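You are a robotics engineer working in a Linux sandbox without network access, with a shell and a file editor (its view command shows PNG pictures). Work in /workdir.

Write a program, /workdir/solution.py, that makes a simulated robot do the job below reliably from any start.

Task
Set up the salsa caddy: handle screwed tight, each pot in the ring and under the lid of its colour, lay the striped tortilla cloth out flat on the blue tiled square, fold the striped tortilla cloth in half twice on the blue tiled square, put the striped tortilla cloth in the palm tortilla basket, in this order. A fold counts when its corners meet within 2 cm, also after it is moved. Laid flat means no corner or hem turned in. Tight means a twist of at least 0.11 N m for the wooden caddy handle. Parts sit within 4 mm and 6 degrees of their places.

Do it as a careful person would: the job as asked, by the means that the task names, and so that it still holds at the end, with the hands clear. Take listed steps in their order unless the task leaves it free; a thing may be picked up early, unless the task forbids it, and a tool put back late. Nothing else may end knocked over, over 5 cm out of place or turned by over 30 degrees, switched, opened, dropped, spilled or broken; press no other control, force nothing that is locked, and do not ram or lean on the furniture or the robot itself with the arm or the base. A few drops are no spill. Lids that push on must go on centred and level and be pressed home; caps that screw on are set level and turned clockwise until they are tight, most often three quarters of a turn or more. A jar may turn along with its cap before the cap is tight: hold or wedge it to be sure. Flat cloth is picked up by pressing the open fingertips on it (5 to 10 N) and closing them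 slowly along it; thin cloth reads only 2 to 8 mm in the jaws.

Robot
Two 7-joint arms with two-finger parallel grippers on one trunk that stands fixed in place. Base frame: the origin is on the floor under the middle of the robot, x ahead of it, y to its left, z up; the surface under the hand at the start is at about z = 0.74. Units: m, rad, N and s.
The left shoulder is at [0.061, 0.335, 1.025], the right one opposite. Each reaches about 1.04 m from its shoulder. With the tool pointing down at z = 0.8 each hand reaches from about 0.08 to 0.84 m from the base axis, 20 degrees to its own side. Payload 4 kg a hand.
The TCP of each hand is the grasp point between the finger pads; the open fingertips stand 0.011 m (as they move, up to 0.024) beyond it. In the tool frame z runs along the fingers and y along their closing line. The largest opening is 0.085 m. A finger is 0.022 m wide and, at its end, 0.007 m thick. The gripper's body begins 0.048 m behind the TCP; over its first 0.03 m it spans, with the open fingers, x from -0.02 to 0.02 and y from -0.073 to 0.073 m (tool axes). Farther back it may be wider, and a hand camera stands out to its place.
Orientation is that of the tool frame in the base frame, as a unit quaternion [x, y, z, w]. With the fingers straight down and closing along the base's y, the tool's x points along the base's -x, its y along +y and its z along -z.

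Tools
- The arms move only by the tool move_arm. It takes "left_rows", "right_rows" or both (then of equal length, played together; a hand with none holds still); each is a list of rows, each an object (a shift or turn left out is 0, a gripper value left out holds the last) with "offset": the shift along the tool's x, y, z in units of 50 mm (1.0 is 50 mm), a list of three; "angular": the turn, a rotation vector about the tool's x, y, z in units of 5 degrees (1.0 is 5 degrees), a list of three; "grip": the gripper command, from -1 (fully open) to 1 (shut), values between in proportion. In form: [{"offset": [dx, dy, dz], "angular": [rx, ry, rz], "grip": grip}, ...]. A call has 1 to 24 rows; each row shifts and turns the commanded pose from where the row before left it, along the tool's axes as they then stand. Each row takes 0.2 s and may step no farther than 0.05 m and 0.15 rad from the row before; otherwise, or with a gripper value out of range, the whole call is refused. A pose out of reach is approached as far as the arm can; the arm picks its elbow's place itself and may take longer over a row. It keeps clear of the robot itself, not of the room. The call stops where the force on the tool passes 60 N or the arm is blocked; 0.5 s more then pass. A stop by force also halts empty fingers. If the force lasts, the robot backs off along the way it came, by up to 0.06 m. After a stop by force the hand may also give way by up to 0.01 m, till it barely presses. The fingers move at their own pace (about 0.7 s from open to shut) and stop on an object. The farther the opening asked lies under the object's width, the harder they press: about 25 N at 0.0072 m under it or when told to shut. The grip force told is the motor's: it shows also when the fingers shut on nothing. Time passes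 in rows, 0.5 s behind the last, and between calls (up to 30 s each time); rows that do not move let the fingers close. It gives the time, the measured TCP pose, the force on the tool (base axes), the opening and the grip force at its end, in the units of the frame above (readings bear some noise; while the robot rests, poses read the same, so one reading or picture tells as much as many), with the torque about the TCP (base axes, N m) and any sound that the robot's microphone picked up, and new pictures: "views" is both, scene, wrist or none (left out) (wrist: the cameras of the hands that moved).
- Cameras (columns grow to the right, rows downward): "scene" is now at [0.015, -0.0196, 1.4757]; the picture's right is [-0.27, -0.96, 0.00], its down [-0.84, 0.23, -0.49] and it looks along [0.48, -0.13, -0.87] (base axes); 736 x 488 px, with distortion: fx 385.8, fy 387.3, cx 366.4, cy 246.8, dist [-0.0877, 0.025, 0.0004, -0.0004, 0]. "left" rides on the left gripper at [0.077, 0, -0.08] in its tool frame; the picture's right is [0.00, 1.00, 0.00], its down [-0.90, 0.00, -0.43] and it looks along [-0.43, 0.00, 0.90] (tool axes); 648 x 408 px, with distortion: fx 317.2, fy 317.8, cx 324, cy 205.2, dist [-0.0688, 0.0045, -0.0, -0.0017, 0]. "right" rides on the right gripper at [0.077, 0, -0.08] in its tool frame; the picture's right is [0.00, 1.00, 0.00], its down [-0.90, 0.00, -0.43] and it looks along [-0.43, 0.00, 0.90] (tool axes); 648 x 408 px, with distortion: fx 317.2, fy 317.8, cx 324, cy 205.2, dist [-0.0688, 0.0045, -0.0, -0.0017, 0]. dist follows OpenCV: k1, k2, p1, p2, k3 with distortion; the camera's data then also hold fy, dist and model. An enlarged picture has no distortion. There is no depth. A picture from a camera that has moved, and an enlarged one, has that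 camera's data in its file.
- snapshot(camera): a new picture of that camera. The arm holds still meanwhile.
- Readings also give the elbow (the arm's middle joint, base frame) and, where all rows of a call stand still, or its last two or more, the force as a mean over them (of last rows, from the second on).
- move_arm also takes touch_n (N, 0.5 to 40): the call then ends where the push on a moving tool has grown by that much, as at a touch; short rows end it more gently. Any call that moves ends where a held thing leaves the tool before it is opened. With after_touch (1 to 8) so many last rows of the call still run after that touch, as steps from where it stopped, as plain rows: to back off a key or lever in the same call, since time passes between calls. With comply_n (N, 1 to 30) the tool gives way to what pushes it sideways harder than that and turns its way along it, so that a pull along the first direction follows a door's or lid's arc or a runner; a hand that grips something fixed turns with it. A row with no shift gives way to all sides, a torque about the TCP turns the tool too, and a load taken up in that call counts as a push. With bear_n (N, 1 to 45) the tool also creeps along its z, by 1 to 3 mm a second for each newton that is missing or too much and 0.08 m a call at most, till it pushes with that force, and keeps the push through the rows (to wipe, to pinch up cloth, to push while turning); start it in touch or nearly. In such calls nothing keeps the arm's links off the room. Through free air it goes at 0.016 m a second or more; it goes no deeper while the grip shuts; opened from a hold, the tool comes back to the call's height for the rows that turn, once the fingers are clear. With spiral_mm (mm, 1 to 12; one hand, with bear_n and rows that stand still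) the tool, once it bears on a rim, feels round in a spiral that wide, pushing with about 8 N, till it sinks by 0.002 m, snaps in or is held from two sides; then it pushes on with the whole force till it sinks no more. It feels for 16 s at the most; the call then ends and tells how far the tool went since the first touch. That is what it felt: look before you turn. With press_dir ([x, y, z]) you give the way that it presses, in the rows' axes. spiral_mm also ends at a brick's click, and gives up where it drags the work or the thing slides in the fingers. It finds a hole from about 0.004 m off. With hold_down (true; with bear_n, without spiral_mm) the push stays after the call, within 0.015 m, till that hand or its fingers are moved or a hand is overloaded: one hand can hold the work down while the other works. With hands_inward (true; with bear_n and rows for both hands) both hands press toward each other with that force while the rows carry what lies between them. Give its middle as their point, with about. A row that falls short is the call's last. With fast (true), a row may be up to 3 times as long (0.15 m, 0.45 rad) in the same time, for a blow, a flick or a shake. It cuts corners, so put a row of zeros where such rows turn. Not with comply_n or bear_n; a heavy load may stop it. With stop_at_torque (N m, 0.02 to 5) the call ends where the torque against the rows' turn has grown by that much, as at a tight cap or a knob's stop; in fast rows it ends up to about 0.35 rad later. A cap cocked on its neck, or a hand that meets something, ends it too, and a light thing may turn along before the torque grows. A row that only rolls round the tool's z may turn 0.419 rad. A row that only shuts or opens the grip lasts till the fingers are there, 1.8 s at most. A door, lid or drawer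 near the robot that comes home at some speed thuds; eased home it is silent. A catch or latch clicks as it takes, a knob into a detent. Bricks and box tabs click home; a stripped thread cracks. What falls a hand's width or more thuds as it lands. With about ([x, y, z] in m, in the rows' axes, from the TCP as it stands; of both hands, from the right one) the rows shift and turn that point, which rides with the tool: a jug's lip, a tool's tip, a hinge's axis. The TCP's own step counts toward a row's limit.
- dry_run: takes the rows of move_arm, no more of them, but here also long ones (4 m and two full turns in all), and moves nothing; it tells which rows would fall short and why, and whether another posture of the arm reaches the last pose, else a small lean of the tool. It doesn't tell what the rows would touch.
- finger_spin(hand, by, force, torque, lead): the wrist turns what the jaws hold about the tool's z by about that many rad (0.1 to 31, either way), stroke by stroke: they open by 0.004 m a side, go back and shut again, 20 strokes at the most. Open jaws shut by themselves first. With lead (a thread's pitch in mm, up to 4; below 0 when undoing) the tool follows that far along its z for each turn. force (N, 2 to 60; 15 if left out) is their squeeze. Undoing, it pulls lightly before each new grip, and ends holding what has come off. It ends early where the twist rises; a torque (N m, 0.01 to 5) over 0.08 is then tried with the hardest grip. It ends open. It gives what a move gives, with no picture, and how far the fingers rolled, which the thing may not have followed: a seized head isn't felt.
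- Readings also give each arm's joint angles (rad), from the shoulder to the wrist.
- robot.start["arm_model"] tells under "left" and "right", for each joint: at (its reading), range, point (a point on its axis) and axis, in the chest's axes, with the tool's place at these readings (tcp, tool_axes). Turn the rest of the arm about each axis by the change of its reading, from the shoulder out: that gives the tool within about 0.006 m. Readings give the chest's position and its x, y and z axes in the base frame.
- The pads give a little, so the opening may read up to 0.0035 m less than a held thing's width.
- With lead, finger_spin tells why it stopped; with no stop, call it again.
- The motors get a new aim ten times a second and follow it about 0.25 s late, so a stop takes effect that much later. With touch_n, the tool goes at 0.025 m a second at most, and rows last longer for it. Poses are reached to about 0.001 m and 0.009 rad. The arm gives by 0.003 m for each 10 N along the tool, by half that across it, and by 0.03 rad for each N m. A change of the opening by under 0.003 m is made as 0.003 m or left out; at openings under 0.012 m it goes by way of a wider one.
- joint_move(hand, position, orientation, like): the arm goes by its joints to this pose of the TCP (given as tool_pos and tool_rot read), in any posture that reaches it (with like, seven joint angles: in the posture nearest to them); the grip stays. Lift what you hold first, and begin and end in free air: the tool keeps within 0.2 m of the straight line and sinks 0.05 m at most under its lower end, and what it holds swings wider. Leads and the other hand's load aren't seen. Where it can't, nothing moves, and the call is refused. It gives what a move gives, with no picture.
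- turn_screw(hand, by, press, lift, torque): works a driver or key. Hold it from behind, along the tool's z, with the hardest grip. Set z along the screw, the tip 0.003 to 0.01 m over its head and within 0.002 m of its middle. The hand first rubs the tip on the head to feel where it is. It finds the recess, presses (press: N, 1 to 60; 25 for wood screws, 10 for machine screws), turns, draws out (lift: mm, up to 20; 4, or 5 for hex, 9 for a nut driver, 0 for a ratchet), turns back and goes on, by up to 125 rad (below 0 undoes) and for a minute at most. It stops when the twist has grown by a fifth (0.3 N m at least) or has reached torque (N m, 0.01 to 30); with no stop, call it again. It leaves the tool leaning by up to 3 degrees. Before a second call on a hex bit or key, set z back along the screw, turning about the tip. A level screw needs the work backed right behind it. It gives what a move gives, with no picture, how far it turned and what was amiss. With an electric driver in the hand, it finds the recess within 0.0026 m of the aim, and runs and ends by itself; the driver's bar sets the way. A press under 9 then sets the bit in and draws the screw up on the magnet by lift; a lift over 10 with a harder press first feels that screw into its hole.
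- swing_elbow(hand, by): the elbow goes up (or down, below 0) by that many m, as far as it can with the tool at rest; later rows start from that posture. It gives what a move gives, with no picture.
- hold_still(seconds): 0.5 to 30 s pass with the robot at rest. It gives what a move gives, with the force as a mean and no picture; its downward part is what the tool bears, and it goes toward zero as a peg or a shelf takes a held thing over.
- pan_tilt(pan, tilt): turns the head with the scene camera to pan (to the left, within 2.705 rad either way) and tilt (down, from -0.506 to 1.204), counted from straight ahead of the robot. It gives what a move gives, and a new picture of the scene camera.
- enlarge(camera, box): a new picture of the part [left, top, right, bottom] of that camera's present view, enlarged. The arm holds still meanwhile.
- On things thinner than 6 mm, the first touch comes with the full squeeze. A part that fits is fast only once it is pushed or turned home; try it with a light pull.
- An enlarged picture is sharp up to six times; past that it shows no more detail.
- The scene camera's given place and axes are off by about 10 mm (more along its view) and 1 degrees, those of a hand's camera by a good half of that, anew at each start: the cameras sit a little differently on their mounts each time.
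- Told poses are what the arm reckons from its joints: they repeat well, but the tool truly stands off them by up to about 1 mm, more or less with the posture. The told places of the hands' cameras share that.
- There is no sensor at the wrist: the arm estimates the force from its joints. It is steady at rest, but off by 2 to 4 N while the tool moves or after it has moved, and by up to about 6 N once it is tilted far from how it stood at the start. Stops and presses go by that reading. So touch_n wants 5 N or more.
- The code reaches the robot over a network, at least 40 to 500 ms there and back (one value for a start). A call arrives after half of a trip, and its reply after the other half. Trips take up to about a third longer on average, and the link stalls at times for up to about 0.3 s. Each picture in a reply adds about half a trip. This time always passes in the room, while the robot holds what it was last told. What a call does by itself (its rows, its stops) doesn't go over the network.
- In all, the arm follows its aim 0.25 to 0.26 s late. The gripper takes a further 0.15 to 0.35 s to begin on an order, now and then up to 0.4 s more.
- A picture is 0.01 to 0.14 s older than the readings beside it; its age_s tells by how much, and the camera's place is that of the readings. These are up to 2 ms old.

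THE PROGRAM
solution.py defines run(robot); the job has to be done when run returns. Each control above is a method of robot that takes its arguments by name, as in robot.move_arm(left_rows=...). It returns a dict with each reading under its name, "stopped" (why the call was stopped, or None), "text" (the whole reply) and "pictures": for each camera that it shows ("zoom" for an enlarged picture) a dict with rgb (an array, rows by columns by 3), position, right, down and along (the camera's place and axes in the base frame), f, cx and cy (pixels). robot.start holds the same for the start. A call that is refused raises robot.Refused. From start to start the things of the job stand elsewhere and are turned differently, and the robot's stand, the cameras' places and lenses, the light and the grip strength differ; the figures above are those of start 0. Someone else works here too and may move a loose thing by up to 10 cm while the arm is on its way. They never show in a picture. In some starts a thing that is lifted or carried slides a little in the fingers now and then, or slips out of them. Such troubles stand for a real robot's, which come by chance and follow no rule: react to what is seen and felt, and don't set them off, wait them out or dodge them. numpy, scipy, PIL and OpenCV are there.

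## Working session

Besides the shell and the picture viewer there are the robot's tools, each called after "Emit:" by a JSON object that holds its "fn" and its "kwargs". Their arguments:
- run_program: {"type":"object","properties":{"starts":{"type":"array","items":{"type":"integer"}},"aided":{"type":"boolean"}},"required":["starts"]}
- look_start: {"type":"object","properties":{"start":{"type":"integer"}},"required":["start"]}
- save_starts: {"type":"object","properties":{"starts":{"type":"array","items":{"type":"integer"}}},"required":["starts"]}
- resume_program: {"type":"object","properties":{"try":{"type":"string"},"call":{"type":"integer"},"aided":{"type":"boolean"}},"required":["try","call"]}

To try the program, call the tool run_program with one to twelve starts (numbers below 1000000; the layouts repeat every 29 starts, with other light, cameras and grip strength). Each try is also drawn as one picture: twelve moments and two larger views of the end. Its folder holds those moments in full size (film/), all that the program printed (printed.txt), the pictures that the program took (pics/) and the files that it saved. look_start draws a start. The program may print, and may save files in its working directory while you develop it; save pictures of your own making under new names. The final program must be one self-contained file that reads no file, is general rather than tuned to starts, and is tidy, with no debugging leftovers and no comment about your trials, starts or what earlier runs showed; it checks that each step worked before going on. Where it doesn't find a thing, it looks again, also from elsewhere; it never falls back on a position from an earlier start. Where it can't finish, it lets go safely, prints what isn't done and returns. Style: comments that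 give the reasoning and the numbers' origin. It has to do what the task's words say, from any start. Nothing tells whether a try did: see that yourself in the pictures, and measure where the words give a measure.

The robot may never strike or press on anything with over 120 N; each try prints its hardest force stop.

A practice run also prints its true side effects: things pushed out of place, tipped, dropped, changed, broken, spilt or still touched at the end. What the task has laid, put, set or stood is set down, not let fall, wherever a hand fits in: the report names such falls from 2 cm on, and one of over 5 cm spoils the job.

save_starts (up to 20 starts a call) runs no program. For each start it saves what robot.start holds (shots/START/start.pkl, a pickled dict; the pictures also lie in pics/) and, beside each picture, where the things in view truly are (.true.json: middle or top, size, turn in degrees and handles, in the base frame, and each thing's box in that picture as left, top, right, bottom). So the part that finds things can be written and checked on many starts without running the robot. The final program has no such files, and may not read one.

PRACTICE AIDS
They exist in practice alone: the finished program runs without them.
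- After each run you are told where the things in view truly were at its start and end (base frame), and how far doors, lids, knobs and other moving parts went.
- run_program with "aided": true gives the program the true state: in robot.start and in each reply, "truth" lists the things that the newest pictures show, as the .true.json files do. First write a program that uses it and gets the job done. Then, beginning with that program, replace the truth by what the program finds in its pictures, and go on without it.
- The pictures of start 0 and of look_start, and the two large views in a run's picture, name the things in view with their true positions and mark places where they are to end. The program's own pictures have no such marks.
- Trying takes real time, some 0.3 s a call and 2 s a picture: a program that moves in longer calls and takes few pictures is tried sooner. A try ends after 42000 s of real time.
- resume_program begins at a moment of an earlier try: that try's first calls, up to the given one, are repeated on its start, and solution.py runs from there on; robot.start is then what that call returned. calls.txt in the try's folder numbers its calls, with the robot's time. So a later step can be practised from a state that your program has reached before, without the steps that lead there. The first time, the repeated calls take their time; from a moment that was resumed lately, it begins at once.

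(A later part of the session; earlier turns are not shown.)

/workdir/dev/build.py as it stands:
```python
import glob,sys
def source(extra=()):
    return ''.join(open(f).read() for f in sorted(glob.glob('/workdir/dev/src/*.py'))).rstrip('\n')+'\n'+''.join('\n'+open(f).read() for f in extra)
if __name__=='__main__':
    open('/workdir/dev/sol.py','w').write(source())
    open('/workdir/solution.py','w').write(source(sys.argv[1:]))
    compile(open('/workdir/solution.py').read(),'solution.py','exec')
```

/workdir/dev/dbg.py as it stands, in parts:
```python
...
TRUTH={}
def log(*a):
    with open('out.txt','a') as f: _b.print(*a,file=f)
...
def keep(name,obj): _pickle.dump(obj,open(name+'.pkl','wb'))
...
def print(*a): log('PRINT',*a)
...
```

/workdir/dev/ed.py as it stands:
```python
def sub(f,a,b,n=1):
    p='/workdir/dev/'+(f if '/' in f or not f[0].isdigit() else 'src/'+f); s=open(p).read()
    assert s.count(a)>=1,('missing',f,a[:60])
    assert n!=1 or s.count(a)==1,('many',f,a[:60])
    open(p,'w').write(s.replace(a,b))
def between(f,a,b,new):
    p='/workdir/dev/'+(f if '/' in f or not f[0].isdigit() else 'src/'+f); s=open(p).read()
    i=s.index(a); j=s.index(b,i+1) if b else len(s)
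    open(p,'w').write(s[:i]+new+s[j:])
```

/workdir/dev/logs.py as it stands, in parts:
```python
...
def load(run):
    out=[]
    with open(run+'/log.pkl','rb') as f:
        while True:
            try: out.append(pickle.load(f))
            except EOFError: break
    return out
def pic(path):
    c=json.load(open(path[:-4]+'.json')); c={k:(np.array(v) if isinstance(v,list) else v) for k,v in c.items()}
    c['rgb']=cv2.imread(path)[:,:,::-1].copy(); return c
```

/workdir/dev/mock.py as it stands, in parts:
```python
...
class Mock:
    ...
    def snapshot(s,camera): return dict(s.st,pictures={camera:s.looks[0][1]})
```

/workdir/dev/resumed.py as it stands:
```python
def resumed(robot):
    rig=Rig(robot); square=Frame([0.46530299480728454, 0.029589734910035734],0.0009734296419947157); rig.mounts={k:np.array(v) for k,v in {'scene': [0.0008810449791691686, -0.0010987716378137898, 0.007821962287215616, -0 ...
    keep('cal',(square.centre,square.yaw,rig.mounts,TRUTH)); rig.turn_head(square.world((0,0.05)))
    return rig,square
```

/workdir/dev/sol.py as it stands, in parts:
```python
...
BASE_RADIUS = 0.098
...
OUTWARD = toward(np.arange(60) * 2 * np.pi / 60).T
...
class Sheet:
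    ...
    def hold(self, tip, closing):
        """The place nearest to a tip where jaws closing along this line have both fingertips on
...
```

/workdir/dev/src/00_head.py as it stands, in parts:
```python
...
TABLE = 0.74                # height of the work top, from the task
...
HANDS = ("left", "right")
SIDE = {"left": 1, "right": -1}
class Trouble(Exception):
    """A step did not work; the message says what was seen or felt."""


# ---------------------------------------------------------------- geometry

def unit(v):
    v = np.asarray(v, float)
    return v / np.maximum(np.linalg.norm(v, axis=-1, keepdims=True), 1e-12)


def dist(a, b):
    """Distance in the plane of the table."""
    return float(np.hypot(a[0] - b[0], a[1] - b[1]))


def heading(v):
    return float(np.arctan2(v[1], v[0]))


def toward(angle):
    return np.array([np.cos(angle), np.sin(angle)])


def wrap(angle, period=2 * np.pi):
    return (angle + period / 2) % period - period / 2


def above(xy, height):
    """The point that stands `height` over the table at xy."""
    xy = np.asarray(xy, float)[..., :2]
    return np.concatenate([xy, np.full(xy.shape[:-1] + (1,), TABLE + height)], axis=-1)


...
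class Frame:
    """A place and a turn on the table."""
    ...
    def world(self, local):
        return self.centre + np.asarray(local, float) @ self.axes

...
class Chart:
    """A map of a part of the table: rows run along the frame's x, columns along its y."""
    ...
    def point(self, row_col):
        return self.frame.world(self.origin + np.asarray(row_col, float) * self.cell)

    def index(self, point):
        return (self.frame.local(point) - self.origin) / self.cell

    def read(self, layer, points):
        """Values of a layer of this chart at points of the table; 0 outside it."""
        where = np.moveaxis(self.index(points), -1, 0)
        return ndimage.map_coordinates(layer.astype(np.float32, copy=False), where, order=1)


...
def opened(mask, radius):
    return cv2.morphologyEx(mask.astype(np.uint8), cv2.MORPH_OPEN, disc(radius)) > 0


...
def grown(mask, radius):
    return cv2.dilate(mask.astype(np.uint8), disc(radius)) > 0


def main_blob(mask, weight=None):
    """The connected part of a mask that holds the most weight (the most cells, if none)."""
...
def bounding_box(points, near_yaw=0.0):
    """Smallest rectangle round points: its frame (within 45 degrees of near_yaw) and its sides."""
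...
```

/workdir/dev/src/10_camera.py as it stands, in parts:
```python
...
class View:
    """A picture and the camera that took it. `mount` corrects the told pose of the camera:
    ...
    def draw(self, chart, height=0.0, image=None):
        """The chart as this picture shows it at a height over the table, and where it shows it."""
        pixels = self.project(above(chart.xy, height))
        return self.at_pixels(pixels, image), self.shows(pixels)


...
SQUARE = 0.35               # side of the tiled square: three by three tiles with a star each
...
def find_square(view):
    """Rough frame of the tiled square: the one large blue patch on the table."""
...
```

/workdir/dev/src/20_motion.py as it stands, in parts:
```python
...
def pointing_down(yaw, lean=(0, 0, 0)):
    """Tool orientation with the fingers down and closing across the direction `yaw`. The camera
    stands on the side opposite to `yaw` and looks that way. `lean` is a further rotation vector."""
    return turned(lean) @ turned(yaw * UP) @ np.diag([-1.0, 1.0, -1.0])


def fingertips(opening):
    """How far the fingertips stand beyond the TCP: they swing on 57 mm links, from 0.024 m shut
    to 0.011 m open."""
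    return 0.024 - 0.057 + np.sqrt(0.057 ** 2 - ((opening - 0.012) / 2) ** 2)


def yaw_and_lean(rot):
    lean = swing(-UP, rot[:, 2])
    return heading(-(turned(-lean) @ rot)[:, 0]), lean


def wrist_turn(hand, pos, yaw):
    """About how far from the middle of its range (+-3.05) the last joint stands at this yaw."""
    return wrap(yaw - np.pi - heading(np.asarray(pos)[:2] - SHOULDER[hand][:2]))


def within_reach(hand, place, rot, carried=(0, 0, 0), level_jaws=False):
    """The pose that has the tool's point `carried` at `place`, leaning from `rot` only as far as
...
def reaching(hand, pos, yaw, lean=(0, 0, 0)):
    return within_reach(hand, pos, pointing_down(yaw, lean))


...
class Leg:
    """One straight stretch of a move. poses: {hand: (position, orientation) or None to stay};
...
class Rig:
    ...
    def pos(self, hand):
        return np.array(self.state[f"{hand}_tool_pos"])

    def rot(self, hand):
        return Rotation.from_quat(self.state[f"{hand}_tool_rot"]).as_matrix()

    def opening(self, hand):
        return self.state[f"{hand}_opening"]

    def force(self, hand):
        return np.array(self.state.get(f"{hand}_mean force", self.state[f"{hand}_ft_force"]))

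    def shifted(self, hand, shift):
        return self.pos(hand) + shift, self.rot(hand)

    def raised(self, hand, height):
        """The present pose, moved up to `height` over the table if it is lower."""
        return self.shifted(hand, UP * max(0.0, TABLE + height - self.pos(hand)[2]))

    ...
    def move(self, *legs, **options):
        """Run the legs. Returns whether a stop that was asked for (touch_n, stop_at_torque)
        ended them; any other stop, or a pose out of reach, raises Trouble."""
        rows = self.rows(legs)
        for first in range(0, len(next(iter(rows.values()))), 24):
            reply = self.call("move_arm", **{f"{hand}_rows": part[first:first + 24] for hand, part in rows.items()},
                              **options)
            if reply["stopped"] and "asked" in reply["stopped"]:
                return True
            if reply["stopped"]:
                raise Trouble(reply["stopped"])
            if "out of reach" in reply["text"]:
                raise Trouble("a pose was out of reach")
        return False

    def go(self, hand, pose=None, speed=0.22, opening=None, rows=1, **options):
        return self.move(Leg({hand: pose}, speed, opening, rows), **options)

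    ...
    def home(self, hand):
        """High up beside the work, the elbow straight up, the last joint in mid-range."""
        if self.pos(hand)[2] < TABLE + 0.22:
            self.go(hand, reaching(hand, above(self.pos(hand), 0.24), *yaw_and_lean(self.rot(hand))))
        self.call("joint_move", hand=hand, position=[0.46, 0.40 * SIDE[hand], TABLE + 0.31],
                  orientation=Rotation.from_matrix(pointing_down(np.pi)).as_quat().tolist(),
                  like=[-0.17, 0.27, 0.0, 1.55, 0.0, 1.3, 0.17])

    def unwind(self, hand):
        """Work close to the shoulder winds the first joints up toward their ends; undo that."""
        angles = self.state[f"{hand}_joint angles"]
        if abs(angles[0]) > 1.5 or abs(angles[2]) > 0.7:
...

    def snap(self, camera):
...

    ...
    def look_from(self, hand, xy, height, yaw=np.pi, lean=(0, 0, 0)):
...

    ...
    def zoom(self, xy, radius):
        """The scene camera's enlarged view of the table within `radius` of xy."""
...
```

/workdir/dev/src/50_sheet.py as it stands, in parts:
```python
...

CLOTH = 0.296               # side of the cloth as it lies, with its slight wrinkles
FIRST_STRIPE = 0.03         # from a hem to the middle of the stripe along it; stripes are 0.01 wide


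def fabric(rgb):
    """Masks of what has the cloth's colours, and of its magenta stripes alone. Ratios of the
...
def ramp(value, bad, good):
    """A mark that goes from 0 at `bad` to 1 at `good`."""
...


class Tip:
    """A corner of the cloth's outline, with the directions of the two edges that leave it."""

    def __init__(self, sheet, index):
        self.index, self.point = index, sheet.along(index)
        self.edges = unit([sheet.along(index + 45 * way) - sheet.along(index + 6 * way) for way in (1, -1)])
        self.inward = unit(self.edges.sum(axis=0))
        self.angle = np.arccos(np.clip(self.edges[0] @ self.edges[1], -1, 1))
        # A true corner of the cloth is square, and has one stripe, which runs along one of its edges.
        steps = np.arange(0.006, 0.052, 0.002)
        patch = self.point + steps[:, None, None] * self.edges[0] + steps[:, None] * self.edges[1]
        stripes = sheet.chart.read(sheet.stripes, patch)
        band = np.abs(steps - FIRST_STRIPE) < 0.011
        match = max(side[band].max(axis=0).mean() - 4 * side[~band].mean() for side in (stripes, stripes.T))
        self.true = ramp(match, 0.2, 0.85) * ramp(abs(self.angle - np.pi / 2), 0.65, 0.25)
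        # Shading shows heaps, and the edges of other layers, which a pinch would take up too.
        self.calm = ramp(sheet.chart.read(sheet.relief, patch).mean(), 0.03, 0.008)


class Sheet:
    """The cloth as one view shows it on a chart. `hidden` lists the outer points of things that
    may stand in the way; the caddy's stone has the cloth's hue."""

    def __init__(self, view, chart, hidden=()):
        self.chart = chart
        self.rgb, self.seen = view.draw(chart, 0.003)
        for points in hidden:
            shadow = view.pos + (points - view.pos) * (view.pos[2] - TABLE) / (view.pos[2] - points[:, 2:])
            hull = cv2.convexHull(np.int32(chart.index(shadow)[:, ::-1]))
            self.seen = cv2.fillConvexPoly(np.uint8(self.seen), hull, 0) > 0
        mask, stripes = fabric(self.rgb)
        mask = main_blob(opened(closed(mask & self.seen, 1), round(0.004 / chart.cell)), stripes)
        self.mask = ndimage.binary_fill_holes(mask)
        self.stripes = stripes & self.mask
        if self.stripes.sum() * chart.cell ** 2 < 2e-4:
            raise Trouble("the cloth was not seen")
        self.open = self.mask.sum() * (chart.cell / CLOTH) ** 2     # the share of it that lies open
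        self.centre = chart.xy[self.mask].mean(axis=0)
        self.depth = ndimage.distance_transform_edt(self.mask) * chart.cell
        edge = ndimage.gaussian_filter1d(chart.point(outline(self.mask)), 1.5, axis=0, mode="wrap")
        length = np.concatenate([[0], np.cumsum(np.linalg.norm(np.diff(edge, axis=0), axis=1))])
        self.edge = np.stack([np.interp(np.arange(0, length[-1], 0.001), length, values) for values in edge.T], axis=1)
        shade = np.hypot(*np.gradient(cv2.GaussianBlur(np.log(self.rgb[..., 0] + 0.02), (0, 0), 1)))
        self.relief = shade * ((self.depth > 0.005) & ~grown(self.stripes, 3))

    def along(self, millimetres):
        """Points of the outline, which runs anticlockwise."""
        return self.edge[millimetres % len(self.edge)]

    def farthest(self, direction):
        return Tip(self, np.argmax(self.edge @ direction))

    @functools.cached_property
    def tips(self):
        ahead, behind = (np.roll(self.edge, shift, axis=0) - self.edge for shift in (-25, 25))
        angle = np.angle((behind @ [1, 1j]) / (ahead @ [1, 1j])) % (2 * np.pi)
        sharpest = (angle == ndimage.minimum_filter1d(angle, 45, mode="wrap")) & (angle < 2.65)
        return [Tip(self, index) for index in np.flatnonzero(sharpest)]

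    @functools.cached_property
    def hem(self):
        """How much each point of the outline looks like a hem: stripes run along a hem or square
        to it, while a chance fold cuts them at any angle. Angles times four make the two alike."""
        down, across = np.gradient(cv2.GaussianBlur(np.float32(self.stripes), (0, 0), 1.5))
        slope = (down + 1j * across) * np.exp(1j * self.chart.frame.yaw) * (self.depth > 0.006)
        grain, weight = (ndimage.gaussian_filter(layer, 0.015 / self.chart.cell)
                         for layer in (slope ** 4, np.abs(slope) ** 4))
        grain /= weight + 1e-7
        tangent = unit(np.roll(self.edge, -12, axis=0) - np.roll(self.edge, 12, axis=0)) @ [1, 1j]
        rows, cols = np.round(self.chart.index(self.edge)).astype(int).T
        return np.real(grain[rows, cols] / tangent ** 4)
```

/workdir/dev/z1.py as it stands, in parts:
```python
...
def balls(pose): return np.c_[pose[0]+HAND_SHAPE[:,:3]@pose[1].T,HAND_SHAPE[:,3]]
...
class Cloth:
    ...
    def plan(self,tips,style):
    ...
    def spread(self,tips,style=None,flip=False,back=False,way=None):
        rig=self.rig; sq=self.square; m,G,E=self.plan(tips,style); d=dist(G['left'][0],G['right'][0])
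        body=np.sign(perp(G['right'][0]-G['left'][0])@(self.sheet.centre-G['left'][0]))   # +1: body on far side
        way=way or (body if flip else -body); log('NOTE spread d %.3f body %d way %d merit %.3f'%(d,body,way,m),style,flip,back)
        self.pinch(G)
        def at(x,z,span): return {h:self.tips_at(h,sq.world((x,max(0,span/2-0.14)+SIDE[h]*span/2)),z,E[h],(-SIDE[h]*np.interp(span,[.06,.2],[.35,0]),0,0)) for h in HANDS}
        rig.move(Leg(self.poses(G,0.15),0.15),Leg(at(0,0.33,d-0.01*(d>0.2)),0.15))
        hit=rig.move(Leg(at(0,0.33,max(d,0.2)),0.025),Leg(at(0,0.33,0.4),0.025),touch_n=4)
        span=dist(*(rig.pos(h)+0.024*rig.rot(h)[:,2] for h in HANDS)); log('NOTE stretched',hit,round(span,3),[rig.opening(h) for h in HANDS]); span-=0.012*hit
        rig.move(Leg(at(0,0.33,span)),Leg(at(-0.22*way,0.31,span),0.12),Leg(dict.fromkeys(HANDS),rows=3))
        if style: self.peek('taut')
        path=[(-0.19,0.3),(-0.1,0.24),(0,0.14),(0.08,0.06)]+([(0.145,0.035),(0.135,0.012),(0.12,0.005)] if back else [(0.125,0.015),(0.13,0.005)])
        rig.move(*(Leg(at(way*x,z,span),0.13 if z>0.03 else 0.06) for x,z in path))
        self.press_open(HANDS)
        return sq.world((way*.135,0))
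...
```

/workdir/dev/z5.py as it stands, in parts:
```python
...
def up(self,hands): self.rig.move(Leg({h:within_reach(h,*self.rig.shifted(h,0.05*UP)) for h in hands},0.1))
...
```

View /workdir/view/a.png

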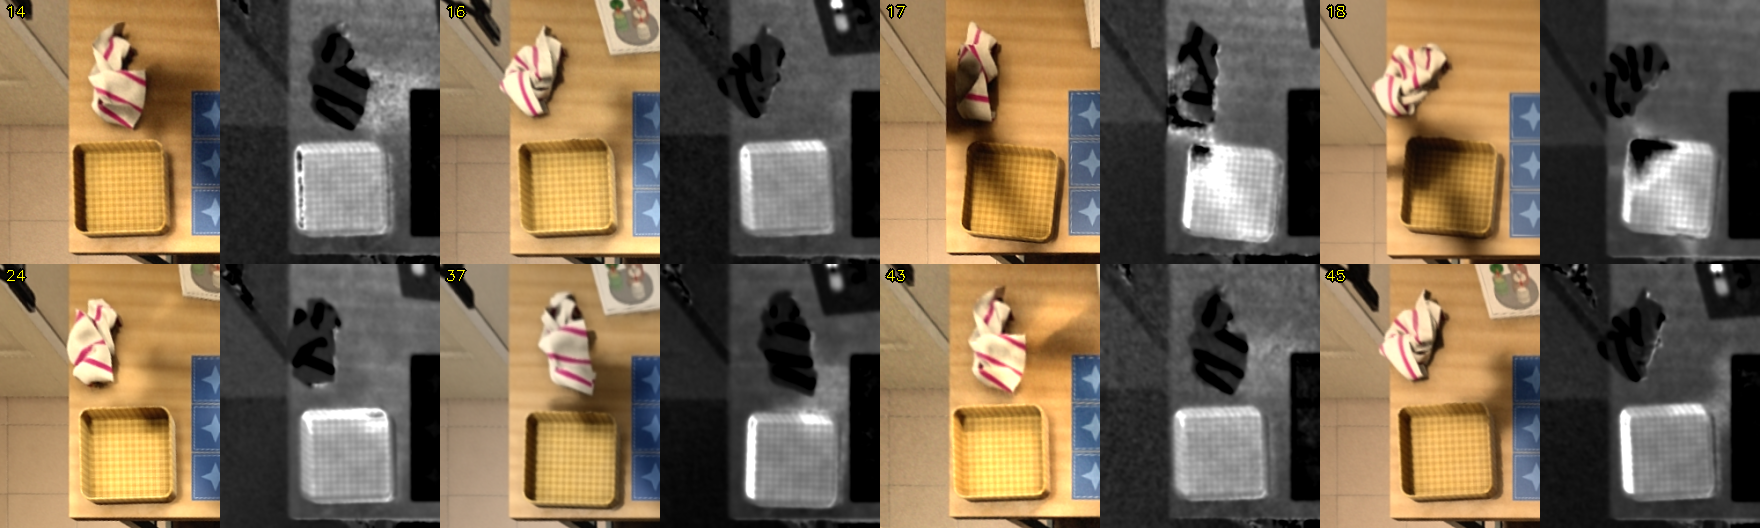

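```bash
cd /workdir/dev; python3 - <<'E'
from ed import *
sub('50_sheet.py','''CLOTH = 0.296               # side of the cloth as it lies, with its slight wrinkles
FIRST_STRIPE = 0.03         # from a hem to the middle of the stripe along it; stripes are 0.01 wide
''','''CLOTH = 0.295               # side of the cloth, measured as it lies flat
BASKET = 0.21               # outer side of the basket, whose corners are rounded by 0.025
BASKET_HEIGHT = 0.04
BASKET_FLOOR = 0.005
''')
sub('50_sheet.py','''        steps = np.arange(0.006, 0.052, 0.002)''','''        # That stripe is 11 mm wide, and begins 18 mm from one hem and 30 mm from the opposite one.
        steps = np.arange(0.006, 0.056, 0.002)''')
sub('50_sheet.py','np.abs(steps - FIRST_STRIPE) < 0.011','(steps > 0.013) & (steps < 0.047)')
sub('50_sheet.py','''max(side[band].max(axis=0).mean() - 4 * side[~band].mean() for side in (stripes, stripes.T))''',
'''max(ndimage.maximum_filter1d(side[band], 5, axis=0).mean(axis=1).max() - 4 * side[~band].mean()
                    for side in (stripes, stripes.T))''')
sub('50_sheet.py','ramp(match, 0.2, 0.85)','ramp(match, 0.4, 0.9)')
sub('50_sheet.py','''        # Shading shows heaps, and the edges of other layers, which a pinch would take up too.
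        self.calm = ramp(sheet.chart.read(sheet.relief, patch).mean(), 0.03, 0.008)
''','')
between('50_sheet.py',"        shade = np.hypot","\n    def along","")
between('50_sheet.py','class Sheet:','        mask, stripes = fabric','''class Sheet:
    """The cloth as one view shows it on a chart. What the `hidden` blocks cover is left out,
    since the caddy's stone and its white pot have the cloth's hue."""

    def __init__(self, view, chart, hidden=(), height=0.003):
        self.chart = chart
        self.rgb, self.seen = view.draw(chart, height)
        for block in hidden:
            self.seen &= block.silhouette(view, chart, height) == 0
''')
sub('50_sheet.py','class Tip:','''class Block:
    """Something that stands on the table: a square with rounded corners, or a cylinder.
    Of a hollow one only the wall is in the way."""

    def __init__(self, frame, width, radius, height, hollow=False):
        self.frame, self.radius, self.height, self.hollow = frame, radius, height, hollow
        self.straight = width / 2 - radius

    def clearance(self, balls):
        """The least gap to any of the balls (x, y, z, radius)."""
        past = np.abs(self.frame.local(balls)) - self.straight
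        beside = np.linalg.norm(np.maximum(past, 0), axis=1) + np.minimum(past.max(axis=1), 0) - self.radius
        beside = np.abs(beside) if self.hollow else np.maximum(beside, 0)
        return np.min(np.hypot(beside, np.maximum(balls[:, 2] - TABLE - self.height, 0)) - balls[:, 3])

    def silhouette(self, view, chart, height):
        """1 where it covers a chart that is drawn at that height."""
        rim = self.frame.world(np.sign(OUTWARD) * self.straight + OUTWARD * self.radius)
        rays = np.concatenate([above(rim, 0.005), above(rim, self.height)]) - view.pos
        points = view.pos + rays * (TABLE + height - view.pos[2]) / rays[:, 2:]
        hull = cv2.convexHull(np.int32(chart.index(points)[:, ::-1] * 16))
        return cv2.fillConvexPoly(np.zeros(chart.xy.shape[:2], np.float32), hull, 1, shift=4)


def find_basket(view, near):
    """The basket within 0.13 m of `near`: its outline, as a step up in yellow, is matched at every turn."""
    chart, small = (Chart(Frame(near), (-half, half), (-half, half), 0.002) for half in (0.299, 0.169))
    rgb, seen = view.draw(chart, BASKET_HEIGHT)
    red, green, blue = np.log(np.moveaxis(cv2.GaussianBlur(rgb, (0, 0), 1), -1, 0) + 0.01)
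    yellow = np.clip(2 * green - red - blue, 0.15, 0.65)        # wood 0.15 to 0.3, basket 0.5 and more
    found = []
    for yaw in np.radians(np.arange(-44, 46, 2)):
        shape = Block(Frame(near, yaw), BASKET, 0.025, BASKET_HEIGHT).silhouette(view, small, BASKET_HEIGHT)
        step = shape - cv2.GaussianBlur(shape, (0, 0), 4)
        _, best, _, place = cv2.minMaxLoc(cv2.matchTemplate(yellow, step, cv2.TM_CCORR) / np.sum(step * shape))
        found.append((best, Frame(chart.point(place[::-1]) - small.origin, yaw)))
    contrast, frame = max(found, key=lambda entry: entry[0])
    note("basket", contrast, frame.centre, frame.yaw)
    return Block(frame, BASKET, 0.025, BASKET_HEIGHT, hollow=True) if contrast > 0.12 else None


def find_stripes(view, chart, height):
    """Points of the largest cluster of the cloth's stripes. Nothing else in the room is magenta,
    whereas the floor beyond the table's edge has much the cloth's hue."""
    rgb, seen = view.draw(chart, height)
    stripes = opened(fabric(rgb)[1] & seen, 1)
    points = chart.xy[stripes & main_blob(grown(stripes, round(0.04 / chart.cell)), stripes)]
    return points if len(points) * chart.cell ** 2 > 3e-4 else None


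class Tip:''')
open('src/50_sheet.py','a').write('''    @functools.cached_property
    def corners(self):
        """Where straight lines fitted to four sides meet: far left, near left, near right, far right."""
        frame, size = bounding_box(self.edge, self.chart.frame.yaw)
        local = frame.local(self.edge)
        side = np.argmin(np.hstack([size / 2 - local, size / 2 + local]), axis=1)
        lines = []
        for number in range(4):
            dx, dy, x, y = cv2.fitLine(np.float32(self.edge[side == number] * 1000), cv2.DIST_L1, 0, 0.01, 0.001)[:, 0]
            lines.append(np.cross([x / 1000, y / 1000, 1], [dx, dy, 0]))
        meets = np.cross(lines, np.roll(lines, -1, axis=0))
        return meets[:, :2] / (meets[:, 2:] + 1e-9)

    @property
    def sides(self):
        """Lengths of the left, near, right and far side."""
        return np.linalg.norm(self.corners - np.roll(self.corners, -1, axis=0), axis=1)

    @property
    def blunt(self):
        """How far the outline stays short of each corner: 0.004 at a whole one, more at one turned in."""
        return np.linalg.norm(self.corners[:, None] - self.edge, axis=-1).min(axis=1)

    def handholds(self):
        """Pairs of places to hang the cloth up by, each with a mark and the direction in which the
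        rest of the cloth lies. Best is a whole hem with its two corners. Hung by part of a hem, the
        cloth comes down with the next hem in the open, and two corners are neighbours two times in three."""
        for first, second in itertools.permutations(self.tips, 2):
            length = (second.index - first.index) % len(self.edge)
            chord = dist(first.point, second.point)
            if not 0.115 < chord < 1.1 * CLOTH:
                continue
            hem = ramp(np.roll(self.hem, -first.index)[12:length - 12].mean(), 0.0, 0.75)
            hem *= ramp(chord * 1000 / length, 0.8, 0.94)
            mark = hem * min(chord / CLOTH, 1) + 0.25 * (first.true + second.true)
            along = unit(second.point - first.point)
            inward = toward(heading(along) + np.pi / 2)
            places = []
            for tip, way in ((first, 1), (second, -1)):
                if hem < 0.3 or tip.true > 0.5:
                    places.append(tip.point + 0.023 * tip.inward)
                else:       # where a hem ends in a fold, a second layer lies under its last part
                    back = round(np.interp(tip.angle, (1.7, 2.1), (18, 28)))
                    places.append(self.along(tip.index + way * back) + 0.016 * inward)
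            yield mark, places, inward if hem > 0.3 else self.centre - np.mean(places, axis=0)


''')
E
cat > src/55_grip.py <<'E'
# ---------------------------------------------------------------- holding the cloth

PINCH = 0.04                # opening from which flat cloth buckles up surely, in a ridge 2 cm high
HELD = 0.0009               # shut jaws read 0, or 0.0015 and more with cloth in them
# A hand as balls (x, y, z, radius) in its tool frame, measured in pictures: fingers and their
# links, the camera and its bracket, the box opposite to that, the body and the wrist.
HAND_SHAPE = np.array([(0, 0.02, 0.008, 0.014), (0, -0.02, 0.008, 0.014), (0, 0.035, -0.025, 0.018),
                       (0, -0.035, -0.025, 0.018), (0, 0.045, -0.06, 0.025), (0, -0.045, -0.06, 0.025),
                       (0.08, 0, -0.088, 0.024), (0.06, 0, -0.125, 0.025), (-0.042, 0, -0.085, 0.026),
                       (0, 0, -0.1, 0.045), (0, 0, -0.16, 0.05), (0, 0, -0.23, 0.06), (0, 0, -0.31, 0.07)])


def hand_balls(pose):
    return np.column_stack([pose[0] + HAND_SHAPE[:, :3] @ pose[1].T, HAND_SHAPE[:, 3]])


def tips_at(hand, xy, height, yaw, lean=(0, 0, 0)):
    """The pose that has the fingertips at this place; on the table, level with each other if it can be."""
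    arguments = hand, above(xy, height), pointing_down(yaw, lean), (0, 0, fingertips(PINCH / 2))
    pose = within_reach(*arguments, level_jaws=height < 0.03)
    return pose if pose[1][2, 2] < -np.cos(0.62) else within_reach(*arguments)


def room(hand, pose, blocks):
    """The hand's gap to the blocks. A lean that lifts a fingertip off the table counts as no room."""
    gap = min(block.clearance(hand_balls(pose)) for block in blocks)
    return min(gap, 0.2 - abs(pose[1][2, 1])) if pose[0][2] < TABLE + 0.04 else gap


def press(rig, hands, force=7):
    """Bear on the table with the fingertips; the push takes a second or two to build up."""
    for _ in range(5):
        rig.move(Leg(dict.fromkeys(hands), rows=4), bear_n=force)
        if min(rig.force(hand)[2] for hand in hands) > force - 2:
            return


def pinch(rig, hands, shift=(0, 0), force=7):
    """Press on the cloth and close slowly along it, while the hands move by `shift`.
    Returns whether every hand has got some of it."""
    press(rig, hands, force)
    goals = {hand: rig.shifted(hand, np.append(shift, 0)) for hand in hands}
    for _ in range(3):
        width = max(rig.opening(hand) for hand in hands)
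        try:
            rig.move(Leg(goals, opening=(width, 0), rows=width / 0.0041 + 0.1), Leg(dict.fromkeys(hands), rows=2),
                     bear_n=force)
            break
        except Slipped:     # a heap that gives way between the fingers is reported so too
            pass
    note("pinch", [rig.opening(hand) for hand in hands], [rig.state[hand + "_finger_force"] for hand in hands])
    return min(rig.opening(hand) for hand in hands) > HELD


def check_hold(rig, hands):
    if min(rig.opening(hand) for hand in hands) < HELD:
        raise Slipped("the cloth slipped out of the fingers")


def station(left, right, height=0.004):
    """Where two hands stand together: x and y of their middle, the direction that has the left hand
    on its left, their distance, and the height of their fingertips."""
    return np.array([*(left + right) / 2, wrap(heading(left - right) - np.pi / 2), dist(left, right), height])


def altered(place, span=None, height=None):
    return np.array([*place[:3], place[3] if span is None else span, place[4] if height is None else height])


def stations(frame, span, path):
    """The stations of a path that is given as (x in the frame, height)."""
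    return [np.array([*frame.world((x, 0)), frame.yaw, span, height]) for x, height in path]


class Pair:
    """Both hands moving as one, their jaws closing across the line between them. Each has its
    camera on the outside or (flipped) on the inside, as suits the stations on its `route` best."""

    def __init__(self, rig, blocks, route):
        self.rig, self.blocks, self.place = rig, blocks, route[0]
        options = []
        for self.flips in itertools.product((0, np.pi), repeat=2):
            gaps, poses = zip(*map(self.stand, route))
            turns = np.unwrap([[wrist_turn(hand, pos, yaw_and_lean(rot)[0]) for hand, (pos, rot) in both.items()]
                               for both in poses], axis=0)
            options.append((min(*gaps, 0.05 * (3.15 - np.abs(turns).max())) - 1e-4 * sum(self.flips), self.flips))
        self.margin, self.flips = max(options)

    def stand(self, place):
        """The least gap and the hands' poses at a station. The hands lean about their closing
        lines, no more than keeps them 0.015 m off each other and off what stands about."""
        frame, leans = Frame(place[:2], place[2]), np.arange(-0.25, 0.36, 0.05)
        poses = [[tips_at(hand, frame.world((0, SIDE[hand] * place[3] / 2)), place[4],
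                          place[2] - SIDE[hand] * np.pi / 2 + flip, -SIDE[hand] * lean * np.append(frame.axes[0], 0))
                  for lean in leans] for hand, flip in zip(HANDS, self.flips)]
        left, right = (np.array([hand_balls(pose) for pose in side]) for side in poses)
        left, right = left[:, None, :, None], right[None, :, None, :]
        between = (np.linalg.norm(left[..., :3] - right[..., :3], axis=-1) - left[..., 3] - right[..., 3]).min(axis=(2, 3))
        free = np.minimum.outer(*([room(hand, pose, self.blocks) for pose in side] for hand, side in zip(HANDS, poses)))
        gaps = np.minimum(np.minimum(between, free), 0.015) - 0.01 * np.add.outer(leans ** 2, leans ** 2)
        best = np.unravel_index(np.argmax(gaps), gaps.shape)
        return gaps[best], {hand: side[number] for hand, side, number in zip(HANDS, poses, best)}

    def glide(self, route, speed=0.13, opening=None, **options):
        legs = []
        for place in route:
            steps = np.linspace(self.place, place, 2 + int(abs(place[2] - self.place[2]) / 0.24))[1:]
            legs += [Leg(self.stand(step)[1], speed if self.place[4] > 0.055 else speed / 2, opening) for step in steps]
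            self.place = place
        return self.rig.move(*legs, **options)

    def come_down(self, opening=PINCH):
        """The hands turn while they are well apart, and above the caddy's handle (0.142 m)."""
        note("pair", self.place, self.flips, self.margin)
        if self.margin < 0:
            raise Trouble("there is no room for the hands at the cloth")
        self.glide([altered(self.place, max(self.place[3], 0.26), 0.19), altered(self.place, height=0.16), self.place],
                   0.2, opening)

    def lift(self, height, then):
        self.glide([altered(self.place, height=height), then])
        self.rig.move(Leg(dict.fromkeys(HANDS), rows=3))        # lets the cloth stop swinging
        note("lifted", [self.rig.opening(hand) for hand in HANDS])
        check_hold(self.rig, HANDS)

    def slide(self, place, **jaws):
        """Move with the fingertips pressed on: they grip the cloth better than the table does."""
        press(self.rig, HANDS, 6)
        goals = {hand: (np.append(pos[:2], self.rig.pos(hand)[2]), rot) for hand, (pos, rot) in self.stand(place)[1].items()}
        self.place = place
        self.rig.move(Leg(goals, 0.04, **jaws), bear_n=6)

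    def leave(self):
        self.glide([altered(self.place, height=0.04), altered(self.place, height=0.16),
                    altered(self.place, max(self.place[3], 0.26), 0.2)], 0.2)


E
cat > src/60_cloth.py <<'E'
# ---------------------------------------------------------------- the cloth's steps

# Ways of laying hanging cloth down, as (x from where its middle is to lie, height of the fingertips).
# They begin at a shallow slope, so that the lower hem is dragged into trailing, and go on at
# 45 degrees, at which the cloth neither slides nor piles up.
LAY_WHOLE = [(-0.17, 0.275), (-0.1, 0.23), (0.0, 0.13), (0.08, 0.05), (0.12, 0.02), (0.115, 0.004)]
LAY_HALF = [(-0.13, 0.175), (-0.12, 0.14), (-0.03, 0.09), (0.05, 0.017), (0.06, 0.008)]


class ClothJob:
    """Spreads the cloth on the square, folds it twice and puts it in the basket."""

    def __init__(self, rig, square, caddy_centre):
        self.rig, self.square = rig, square
        self.caddy = [Block(Frame(caddy_centre), 2 * radius, radius, height)        # base with pots, knobs, handle
                      for radius, height in ((BASE_RADIUS, 0.065), (0.073, 0.085), (0.015, 0.143))]
        # The cloth has 0.027 m to spare on each side of the square; use them to keep off the caddy.
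        crowding = square.local(caddy_centre)[1] + BASE_RADIUS + 0.04 + CLOTH / 2
        self.spot = Frame(square.world((0, np.clip(crowding, 0, 0.016))), square.yaw)
        self.basket, self.pair = None, None

    @property
    def blocks(self):
        return self.caddy + [self.basket]

    # ---- looking

    def stand_back(self, back=0.0):
        rig = self.rig
        if min(rig.pos(hand)[2] for hand in HANDS) < TABLE + 0.19:
            rig.move(Leg({hand: within_reach(hand, *rig.raised(hand, 0.2)) for hand in HANDS}))
        rig.move(Leg({hand: reaching(hand, above((0.46 - back, 0.6 * self.square.centre[1] + (0.38 + back) * SIDE[hand]), 0.31), np.pi)
                      for hand in HANDS}))
        for hand in HANDS:
            rig.unwind(hand)

    def views_of(self, xy):
        """Views of a place left of the square: the head's, then the left hand's from two sides."""
        yield self.rig.snap("scene")
        for shift in (0.0, 0.08):
            yield self.rig.look_from("left", xy + (shift, -shift), 0.45)

    def look_at_basket(self):
        near = self.square.world((-0.06, 0.32))
        for view in self.views_of(near):
            self.basket = find_basket(view, near)
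            if self.basket:
                return
        raise Trouble("the basket was not seen")

    def look(self):
        """The cloth on and about the square, or None if it is not there."""
        self.stand_back()
        view = self.rig.zoom(self.square.world((0.02, 0.02)), 0.29)
        keep_look(view)
        try:
            return Sheet(view, Chart(self.square, (-0.21, 0.25), (-0.25, 0.3), 0.0015), self.caddy)
        except Trouble:
            return None

    def lies_as(self, sheet, length, width, slack):
        """Whether the cloth lies on the square as a rectangle of these sides, with four whole corners."""
        return (sheet is not None and np.abs(sheet.sides - 2 * [length, width]).max() < slack and sheet.blunt.max() < slack
                and np.abs(self.square.local(sheet.edge)).max() < SQUARE / 2)

    # ---- spreading

    def trail(self, xy, yaw, opening=PINCH):
        """Hang the cloth up by one place and drag it down across the square, which draws a corner out behind."""
        rig, hand = self.rig, "left"
        rig.move(Leg({hand: tips_at(hand, xy, 0.17, yaw)}, opening=opening), Leg({hand: tips_at(hand, xy, 0.014, yaw)}, 0.12))
        if not pinch(rig, [hand]):
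            raise Trouble("the pinch got no cloth")
        rig.go(hand, tips_at(hand, xy + 0.3 * (self.spot.centre - xy) * 0.3, 0.32, yaw), 0.18)
        self.drag_down(hand)

    def drag_down(self, hand):
        start, end = self.spot.world([(-0.15, -0.07), (0.12, 0.1)])
        yaw = np.pi - 0.6 * SIDE[hand]
        self.rig.move(Leg({hand: tips_at(hand, self.spot.world((0.03, 0.08)), 0.41, yaw)}, 0.18),
                      Leg({hand: tips_at(hand, start, 0.39, yaw)}, 0.12))
        check_hold(self.rig, [hand])
        self.rig.move(*(Leg({hand: tips_at(hand, start + share * (end - start), 0.39 - 0.38 * share, yaw)}, 0.15)
                        for share in (0.25, 0.5, 0.75, 1)))
        self.rig.move(Leg({hand: None}, opening=PINCH, rows=4), Leg({hand: tips_at(hand, end, 0.2, yaw)}, 0.15))

    def trail_by_any(self, grips, opening=PINCH):
        """Trail the cloth by the first of these (place, yaw) at which the left hand has room."""
        for xy, yaw in grips:
            for turn in sorted((yaw, yaw + np.pi), key=lambda angle: abs(wrist_turn("left", xy, angle))):
                if room("left", tips_at("left", xy, 0, turn), self.blocks) > 0.012 and abs(wrist_turn("left", xy, turn)) < 2.7:
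                    return self.trail(xy, turn, opening)
        raise Trouble("there is no room for a hand at the cloth")

    def fetch(self):
        """Bring the cloth to the square from wherever it lies."""
        chart = Chart(self.square, (-0.22, 0.45), (-0.3, 0.6), 0.002)
        for view in self.views_of(self.square.world((0.12, 0.33))):
            stripes = find_stripes(view, chart, 0.03)
            if stripes is not None:
                break
        else:
            raise Trouble("the cloth was not seen")
        # Seen from straight above, the heap's unknown height no longer shifts it.
        closer = find_stripes(self.rig.look_from("left", stripes.mean(axis=0), 0.33), chart, 0.03)
        stripes = stripes if closer is None else closer
        middle = stripes.mean(axis=0) + 0.015 * unit(self.square.centre - stripes.mean(axis=0))
        self.trail_by_any(((xy, np.pi) for xy in [middle] + sorted(stripes[::10], key=lambda xy: dist(xy, middle))), 0.05)

    def plan_spread(self, places, inward):
        """The pair that takes the cloth by two places, and the direction (+1: away from the robot)
        in which it is then laid: the held hem goes first, so that its tuck opens outward."""
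        plans = []
        for left, right in (places, places[::-1]):
            start = station(left, right)
            way = -np.sign(toward(start[2]) @ inward)
            if abs(start[2]) < 1.9:
                route = stations(self.spot, start[3], [(-0.18 * way, 0.3), (0.135 * way, 0.004)])
                plans.append((Pair(self.rig, self.blocks, [start] + route), way))
        return max(plans, key=lambda plan: plan[0].margin + 0.002 * plan[1])

    def spread(self, pair, way):
        """Hang the cloth up by two places, draw it taut between them and lay it down on the square."""
        rig, span = self.rig, pair.place[3]
        pair.come_down()
        if not pinch(rig, HANDS):
            pair.slide(pair.place, opening=(0.004, PINCH), rows=6)
            pair.leave()
            raise Trouble("a pinch got no cloth")
        hang = np.hypot(CLOTH, CLOTH - span)        # down to the farthest corner
        pair.lift(0.16, stations(self.spot, span, [(-0.04 * way, hang + 0.02)])[0])
        if span < CLOTH - 0.045:
            taut = pair.glide([altered(pair.place, CLOTH - 0.033)], 0.025, touch_n=4)
            span = dist(*(rig.pos(hand) + fingertips(0) * rig.rot(hand)[:, 2] for hand in HANDS)) - 0.01 * taut
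            note("stretched", taut, span, [rig.opening(hand) for hand in HANDS])
            check_hold(rig, HANDS)
            pair.glide([altered(pair.place, span)])
        *route, end = stations(self.spot, span, [(way * x, z) for x, z in [(-0.18, hang)] + LAY_WHOLE + [(0.135, 0.004)]])
        pair.glide(route)
        check_hold(rig, HANDS)
        # Opening on the table, and moving on meanwhile, draws the pinched ridge out flat.
        pair.slide(end, opening=(0.004, 0.03), rows=6)
        pair.leave()

    def smooth(self, sheet):
        """Draw one side along by its corners, which pulls pleats out and brings the cloth to its spot."""
        goals = self.spot.world(np.array([(1, 1), (-1, 1), (-1, -1), (1, -1)]) * CLOTH / 2)
        off = self.spot.local(sheet.corners.mean(axis=0))
        pull = -np.sign(off[1]) * np.array([0, 1]) if abs(off[1]) > max(abs(off[0]), 0.012) else np.array([-np.sign(off[0]), 0])
        pull = pull @ self.spot.axes
        ends = sorted(np.argsort(goals @ pull)[2:], key=lambda number: -self.spot.local(goals[number]).sum())
        points = sheet.corners[ends] + 0.028 * unit(sheet.centre - sheet.corners[ends])
        shifts = goals[ends] - sheet.corners[ends]
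        shifts += pull * max(0.0, 0.012 - (shifts @ pull).min())
        start, end = station(*points), station(*(points + shifts))
        pair = Pair(self.rig, self.blocks, [start, end])
        pair.come_down(0.012)
        pair.slide(end)
        pair.leave()

    def open_further(self, sheet, chance):
        """Spread the cloth by its best handhold, or trail it if it has none. `chance` blurs the
        marks, so that a choice which leads nowhere is not made for ever."""
        luck = np.random.default_rng(len(sheet.edge))
        holds = [(mark + chance * luck.normal(), places, inward) for mark, places, inward in sheet.handholds() if mark > 0.3]
        least = 0.42 + 2 * chance * luck.random()
        for mark, places, inward in sorted(holds, key=lambda hold: -hold[0])[:5]:
            if mark > least and dist(*places) > 0.075:
                pair, way = self.plan_spread(places, inward)
                note("hold", mark, self.square.local(places).tolist(), way, pair.margin)
                if pair.margin > 0.004:
                    return self.spread(pair, way)
        tips = sorted(sheet.tips, key=lambda tip: -tip.true - 4 * dist(tip.point, sheet.centre) + 2 * chance * luck.normal())
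        note("trail")
        return self.trail_by_any([(tip.point + 0.03 * tip.inward, heading(tip.inward) + np.pi / 2) for tip in tips]
                                 + [(sheet.centre, np.pi)])

    def flatten(self):
        best, idle, smoothed = 0, 0, 0
        for _ in range(ROUNDS):
            sheet = self.look()
            note_sheet(self, sheet)
            if self.lies_as(sheet, CLOTH, CLOTH, 0.01) and sheet.open > 0.96:
                return
            try:
                self.look_at_basket()
                if sheet is None or np.abs(self.square.local(sheet.centre)).max() > SQUARE / 2:
                    self.fetch()
                elif sheet.open > 0.92 and sheet.blunt.max() < 0.014 and smoothed < 2:
                    smoothed += 1
                    note("smooth")
                    self.smooth(sheet)
                else:
                    best, idle = (sheet.open, 0) if sheet.open > best + 0.03 or idle > 4 else (best, idle + 1)
                    smoothed = 0
                    self.open_further(sheet, 0.03 + (0.1 * idle if sheet.open < 0.75 else 0.03 * idle))
            except Trouble as trouble:
                print(f"flatten: {trouble}")
                self.recover()
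        raise Trouble("the cloth did not come to lie flat")

    def recover(self):
        """After a slip or a stop: lay down what a hand still holds, and free both hands."""
        rig = self.rig
        holding = [hand for hand in HANDS if HELD < rig.opening(hand) < 0.011 and rig.pos(hand)[2] > TABLE + 0.07][:1]
        free = [hand for hand in HANDS if hand not in holding]
        rig.move(Leg(dict.fromkeys(free), opening=PINCH, rows=4))
        rig.move(Leg({hand: within_reach(hand, *rig.raised(hand, 0.3 if holding else 0.2)) for hand in HANDS}))
        apart = np.append(rig.pos("left")[:2] - rig.pos("right")[:2], 0)
        shift = unit(apart) * max(0.0, 0.28 - np.linalg.norm(apart)) / len(free)
        rig.move(Leg({hand: within_reach(hand, *rig.shifted(hand, SIDE[hand] * shift)) for hand in free}))
        for hand in free:
            rig.home(hand)
        for hand in holding:
            self.drag_down(hand)

    # ---- folding

    def carry_doubled(self, start, frame, floor=0.0, shift=(0, 0)):
        """Pinch the cloth at a station, let it hang from there, and lay it down about the frame's middle."""
        route = stations(frame, start[3], [(x, z + floor) for x, z in LAY_HALF])
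        route[0][4] += BASKET_HEIGHT * (floor > 0)
        pair = Pair(self.rig, self.blocks, [start, route[0], altered(route[-1], height=0.05 if floor else None)])
        pair.come_down()
        caught = pinch(self.rig, HANDS, shift, 8)
        pair.place[:2] += shift
        peek(self.rig)
        if caught:
            pair.lift(route[0][4], route[0])
            peek(self.rig)
            pair.glide(route[1:], 0.1)
            check_hold(self.rig, HANDS)
            self.rig.move(Leg(dict.fromkeys(HANDS), opening=0.022, rows=4))
        else:
            pair.slide(pair.place, opening=(0.004, PINCH), rows=6)
        pair.leave()

    def fold(self, sheet, second):
        """A pinch holds the cloth doubled, so a hem that is carried over comes down turned in.
        Instead the cloth is pinched on the line of the fold: its halves then hang side by side,
        and are laid down together."""
        far_left, near_left, near_right, far_right = sheet.corners
        if second:      # the left side is the open one, where both layers must be well in the pinch
            left, right, insets = (far_left + near_left) / 2, (far_right + near_right) / 2, (0.026, 0.016)
            frame = self.spot
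        else:
            left, right, insets = (far_left + far_right) / 2, (near_left + near_right) / 2, (0.02, 0.02)
            frame = Frame(self.spot.world((0, 0.02)), self.spot.yaw - np.pi / 2)
        across = unit(left - right)
        self.carry_doubled(station(left - insets[0] * across, right + insets[1] * across), frame)

    def put_away(self, sheet):
        """Take the packet by its last fold. The inner fingers stay in place while the outer ones
        push the fold up against them, so that the layers don't slide on each other."""
        self.look_at_basket()
        left, _, _, right = sheet.corners
        across = unit(left - right)
        start = station(left - 0.022 * across, right + 0.018 * across)
        start[:2] -= 0.003 * toward(start[2])
        frame = Frame(self.basket.frame.world((-0.005, 0)), self.basket.frame.yaw)
        self.carry_doubled(start, frame, BASKET_FLOOR, -0.017 * toward(start[2]))


E
python3 - <<'E'
from ed import *
sub('00_head.py','''    """A step did not work; the message says what was seen or felt."""
''','''    """A step did not work; the message says what was seen or felt."""


class Slipped(Trouble):
    """What a hand held has left it."""
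''')
sub('20_motion.py','raise Trouble(reply["stopped"])','raise (Slipped if "left the tool" in reply["stopped"] else Trouble)(reply["stopped"])')
E
cat >> dbg.py <<'E'
ROUNDS=12; _k=[0]; PEEK=False
def own(): return np.array(TRUTH['striped tortilla cloth']['own_corners'])
def keep_look(view):
    _k[0]+=1; keep('look%02d'%_k[0],('',view.picture,TRUTH.get('striped tortilla cloth')))
def note_sheet(job,s):
    t=TRUTH.get('striped tortilla cloth')
    log('NOTE look',_k[0],'open %.2f sides %s blunt %s'%(s.open,(s.sides*1e3).round(),(s.blunt*1e3).round()) if s else None,*((t['lies_open'],(np.c_[job.square.local(own()),own()[:,2]-TABLE]*1000).round().astype(int).tolist()) if t else ()))
def peek(rig):
    if PEEK: [rig.snap(h) for h in HANDS]
E
cat > z6.py <<'E'
PEEK=True
def run(robot):
    rig,sq=resumed(robot)
    try:
        c=ClothJob(rig,sq,np.array(TRUTH['stone caddy base']['centre'][:2]))
        s=c.look(); note_sheet(c,s); c.look_at_basket()
        c.fold(s,False); s=c.look(); note_sheet(c,s)
        c.fold(s,True); s=c.look(); note_sheet(c,s)
        c.put_away(s); c.stand_back(); rig.zoom(c.basket.frame.centre,0.15); log('NOTE',TRUTH['striped tortilla cloth'],c.basket.frame.local(own()).tolist())
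    except Exception: log(_tb.format_exc())
E
cat >> common.py <<'E'
NOTES=[]
def note(*a): NOTES.append(a)
def truth0(s):
    T={}
    for f in glob.glob(f'/workdir/shots/{s}/pics/*.true.json'):
        j=json.load(open(f)); j=j if isinstance(j,list) else j.get('things',j)
        for t in j: T[t['name']]=t
    return T
E
cat > t.py <<'E'
from common import *
for run in sorted(glob.glob('/workdir/runs/015_*'))+sorted(glob.glob('/workdir/runs/006_*')):
    p=pic(sorted(glob.glob(run+'/pics/*scene.png'))[1]); f=find_square(View(p,'scene'))
    if not os.path.exists(run+'/cal.pkl'): print(f.centre); continue
    c,y,m,T=pickle.load(open(run+'/cal.pkl','rb')); v=View(pic(sorted(glob.glob(run+'/pics/*scene.png'))[-1]),'scene',m['scene']); sq=Frame(c,y)
    t=time.time(); b=find_basket(v,sq.world((-.06,.32))); B=T['palm tortilla basket']; st=find_stripes(v,Chart(sq, (-0.22, 0.45), (-0.3, 0.6), 0.002),.03)
    print(run[-7:],(f.centre-c)*1e3//1,'%.2f'%NOTES[-1][1],((NOTES[-1][2]-B['centre'][:2])*1e3).round(),round(np.degrees(wrap(NOTES[-1][3]-np.radians(B['yaw']),np.pi/2))),len(st),((st.mean(0)-T['striped tortilla cloth']['centre'][:2])*1e3).round(),'%.1f'%(time.time()-t))
E
python3 t.py
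```

```text
start14 [-9.  4.] 0.15 [ 3. -7.] 0 433 [-34. -17.] 0.2
start16 [ -5. -10.] 0.13 [-4. -7.] -1 182 [-48.  13.] 0.2Traceback (most recent call last):
  File "/workdir/dev/t.py", line 7, in <module>
    print(run[-7:],(f.centre-c)*1e3//1,'%.2f'%NOTES[-1][1],((NOTES[-1][2]-B['centre'][:2])*1e3).round(),round(np.degrees(wrap(NOTES[-1][3]-np.radians(B['yaw']),np.pi/2))),len(st),((st.mean(0)-T['striped tortilla cloth']['centre'][:2])*1e3).round(),'%.1f'%(time.time()-t))
                                                                                                                                                                           ~~~^^^^
TypeError: object of type 'NoneType' has no len()
```

```bash
cd /workdir/dev; python3 - <<'E'
from ed import *
sub('60_cloth.py','yield self.rig.snap("scene")','yield self.rig.zoom(xy, 0.3)')
sub('50_sheet.py','contrast > 0.12','contrast > 0.07')
E
cat > t_mock.py <<'E'
import sys,os,time; sys.path.insert(0,'/workdir/dev'); import mock
os.makedirs('/tmp/m',exist_ok=True); os.chdir('/tmp/m'); open('out.txt','w').close()
exec(open('/workdir/solution.py').read())
class M(mock.Mock):
    def pan_tilt(s,**k): return s.snapshot('scene')
    def enlarge(s,**k):
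        if sys._getframe(4).f_code.co_name=='look': s.i+=1
        tag,p,t=s.looks[min(s.i,len(s.looks))-1]; return dict(s.st,pictures={'zoom':p},truth=[t])
    def joint_move(s,hand,position,orientation,like): s.st[hand+'_tool_pos']=position; s.st[hand+'_tool_rot']=orientation; s.yaw[hand]=np.pi; s.st[hand+'_joint angles']=like; return dict(s.st)
m=M('/workdir/runs/'+sys.argv[1],eval(sys.argv[2]))
B=m.cal[3]['palm tortilla basket']
find_basket=lambda v,n:Block(Frame(B['centre'],wrap(np.radians(B['yaw']),np.pi/2)),.21,.025,.04,True)
def find_workplace(rig): rig.mounts=m.cal[2]; return Frame(*m.cal[:2])
t=time.time(); run(m); _b.print(time.time()-t)
_b.print(''.join(l[:200].rstrip()+'\n' for l in open('out.txt') if not l.startswith('  #')))
E
python3 build.py dbg.py resumed.py z6.py; python3 t_mock.py 016_start24 '[4,5,6]'
```

```text
0.7249908447265625
NOTE look 1 open 0.99 sides [293. 291. 292. 295.] blunt [3. 3. 4. 5.] 0.99 [[-139, -144, 4], [-140, 145, 1], [151, 150, 5], [155, -146, 1]]
NOTE pair [ 0.4727  0.0296 -1.5609  0.2525  0.004 ] (0, 0) 0.015
NOTE pinch [0.002, 0.002] [0, 0]
NOTE lifted [0.002, 0.002]
NOTE look 2 open 0.51 sides [151. 297. 148. 295.] blunt [1. 6. 6. 2.] 0.52 [[-73, -147, 8], [-73, 146, 4], [-70, 148, 1], [-70, -148, 6]]
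NOTE pair [0.4657 0.0232 0.0055 0.2542 0.004 ] (0, 0) 0.015
NOTE pinch [0.002, 0.002] [0, 0]
NOTE lifted [0.002, 0.002]
NOTE look 3 open 0.27 sides [153. 155. 145. 164.] blunt [15. 13. 24.  8.] 0.27 [[-1, -79, 21], [-70, -76, 4], [-22, -60, 1], [-24, -113, 9]]
NOTE pair [0.5377 0.03   0.1774 0.1235 0.004 ] (0, 0) 0.0147
NOTE pinch [0.002, 0.002] [0, 0]
NOTE lifted [0.002, 0.002]
NOTE {'name': 'striped tortilla cloth', 'centre': [0.468, 0.013, 0.746], 'corners': [[0.39, 0.065, 0.755], [0.441, -0.083, 0.749], [0.552, -0.037, 0.746], [0.521, 0.096, 0.755]], 'top_z': 0.773, 'own_
```

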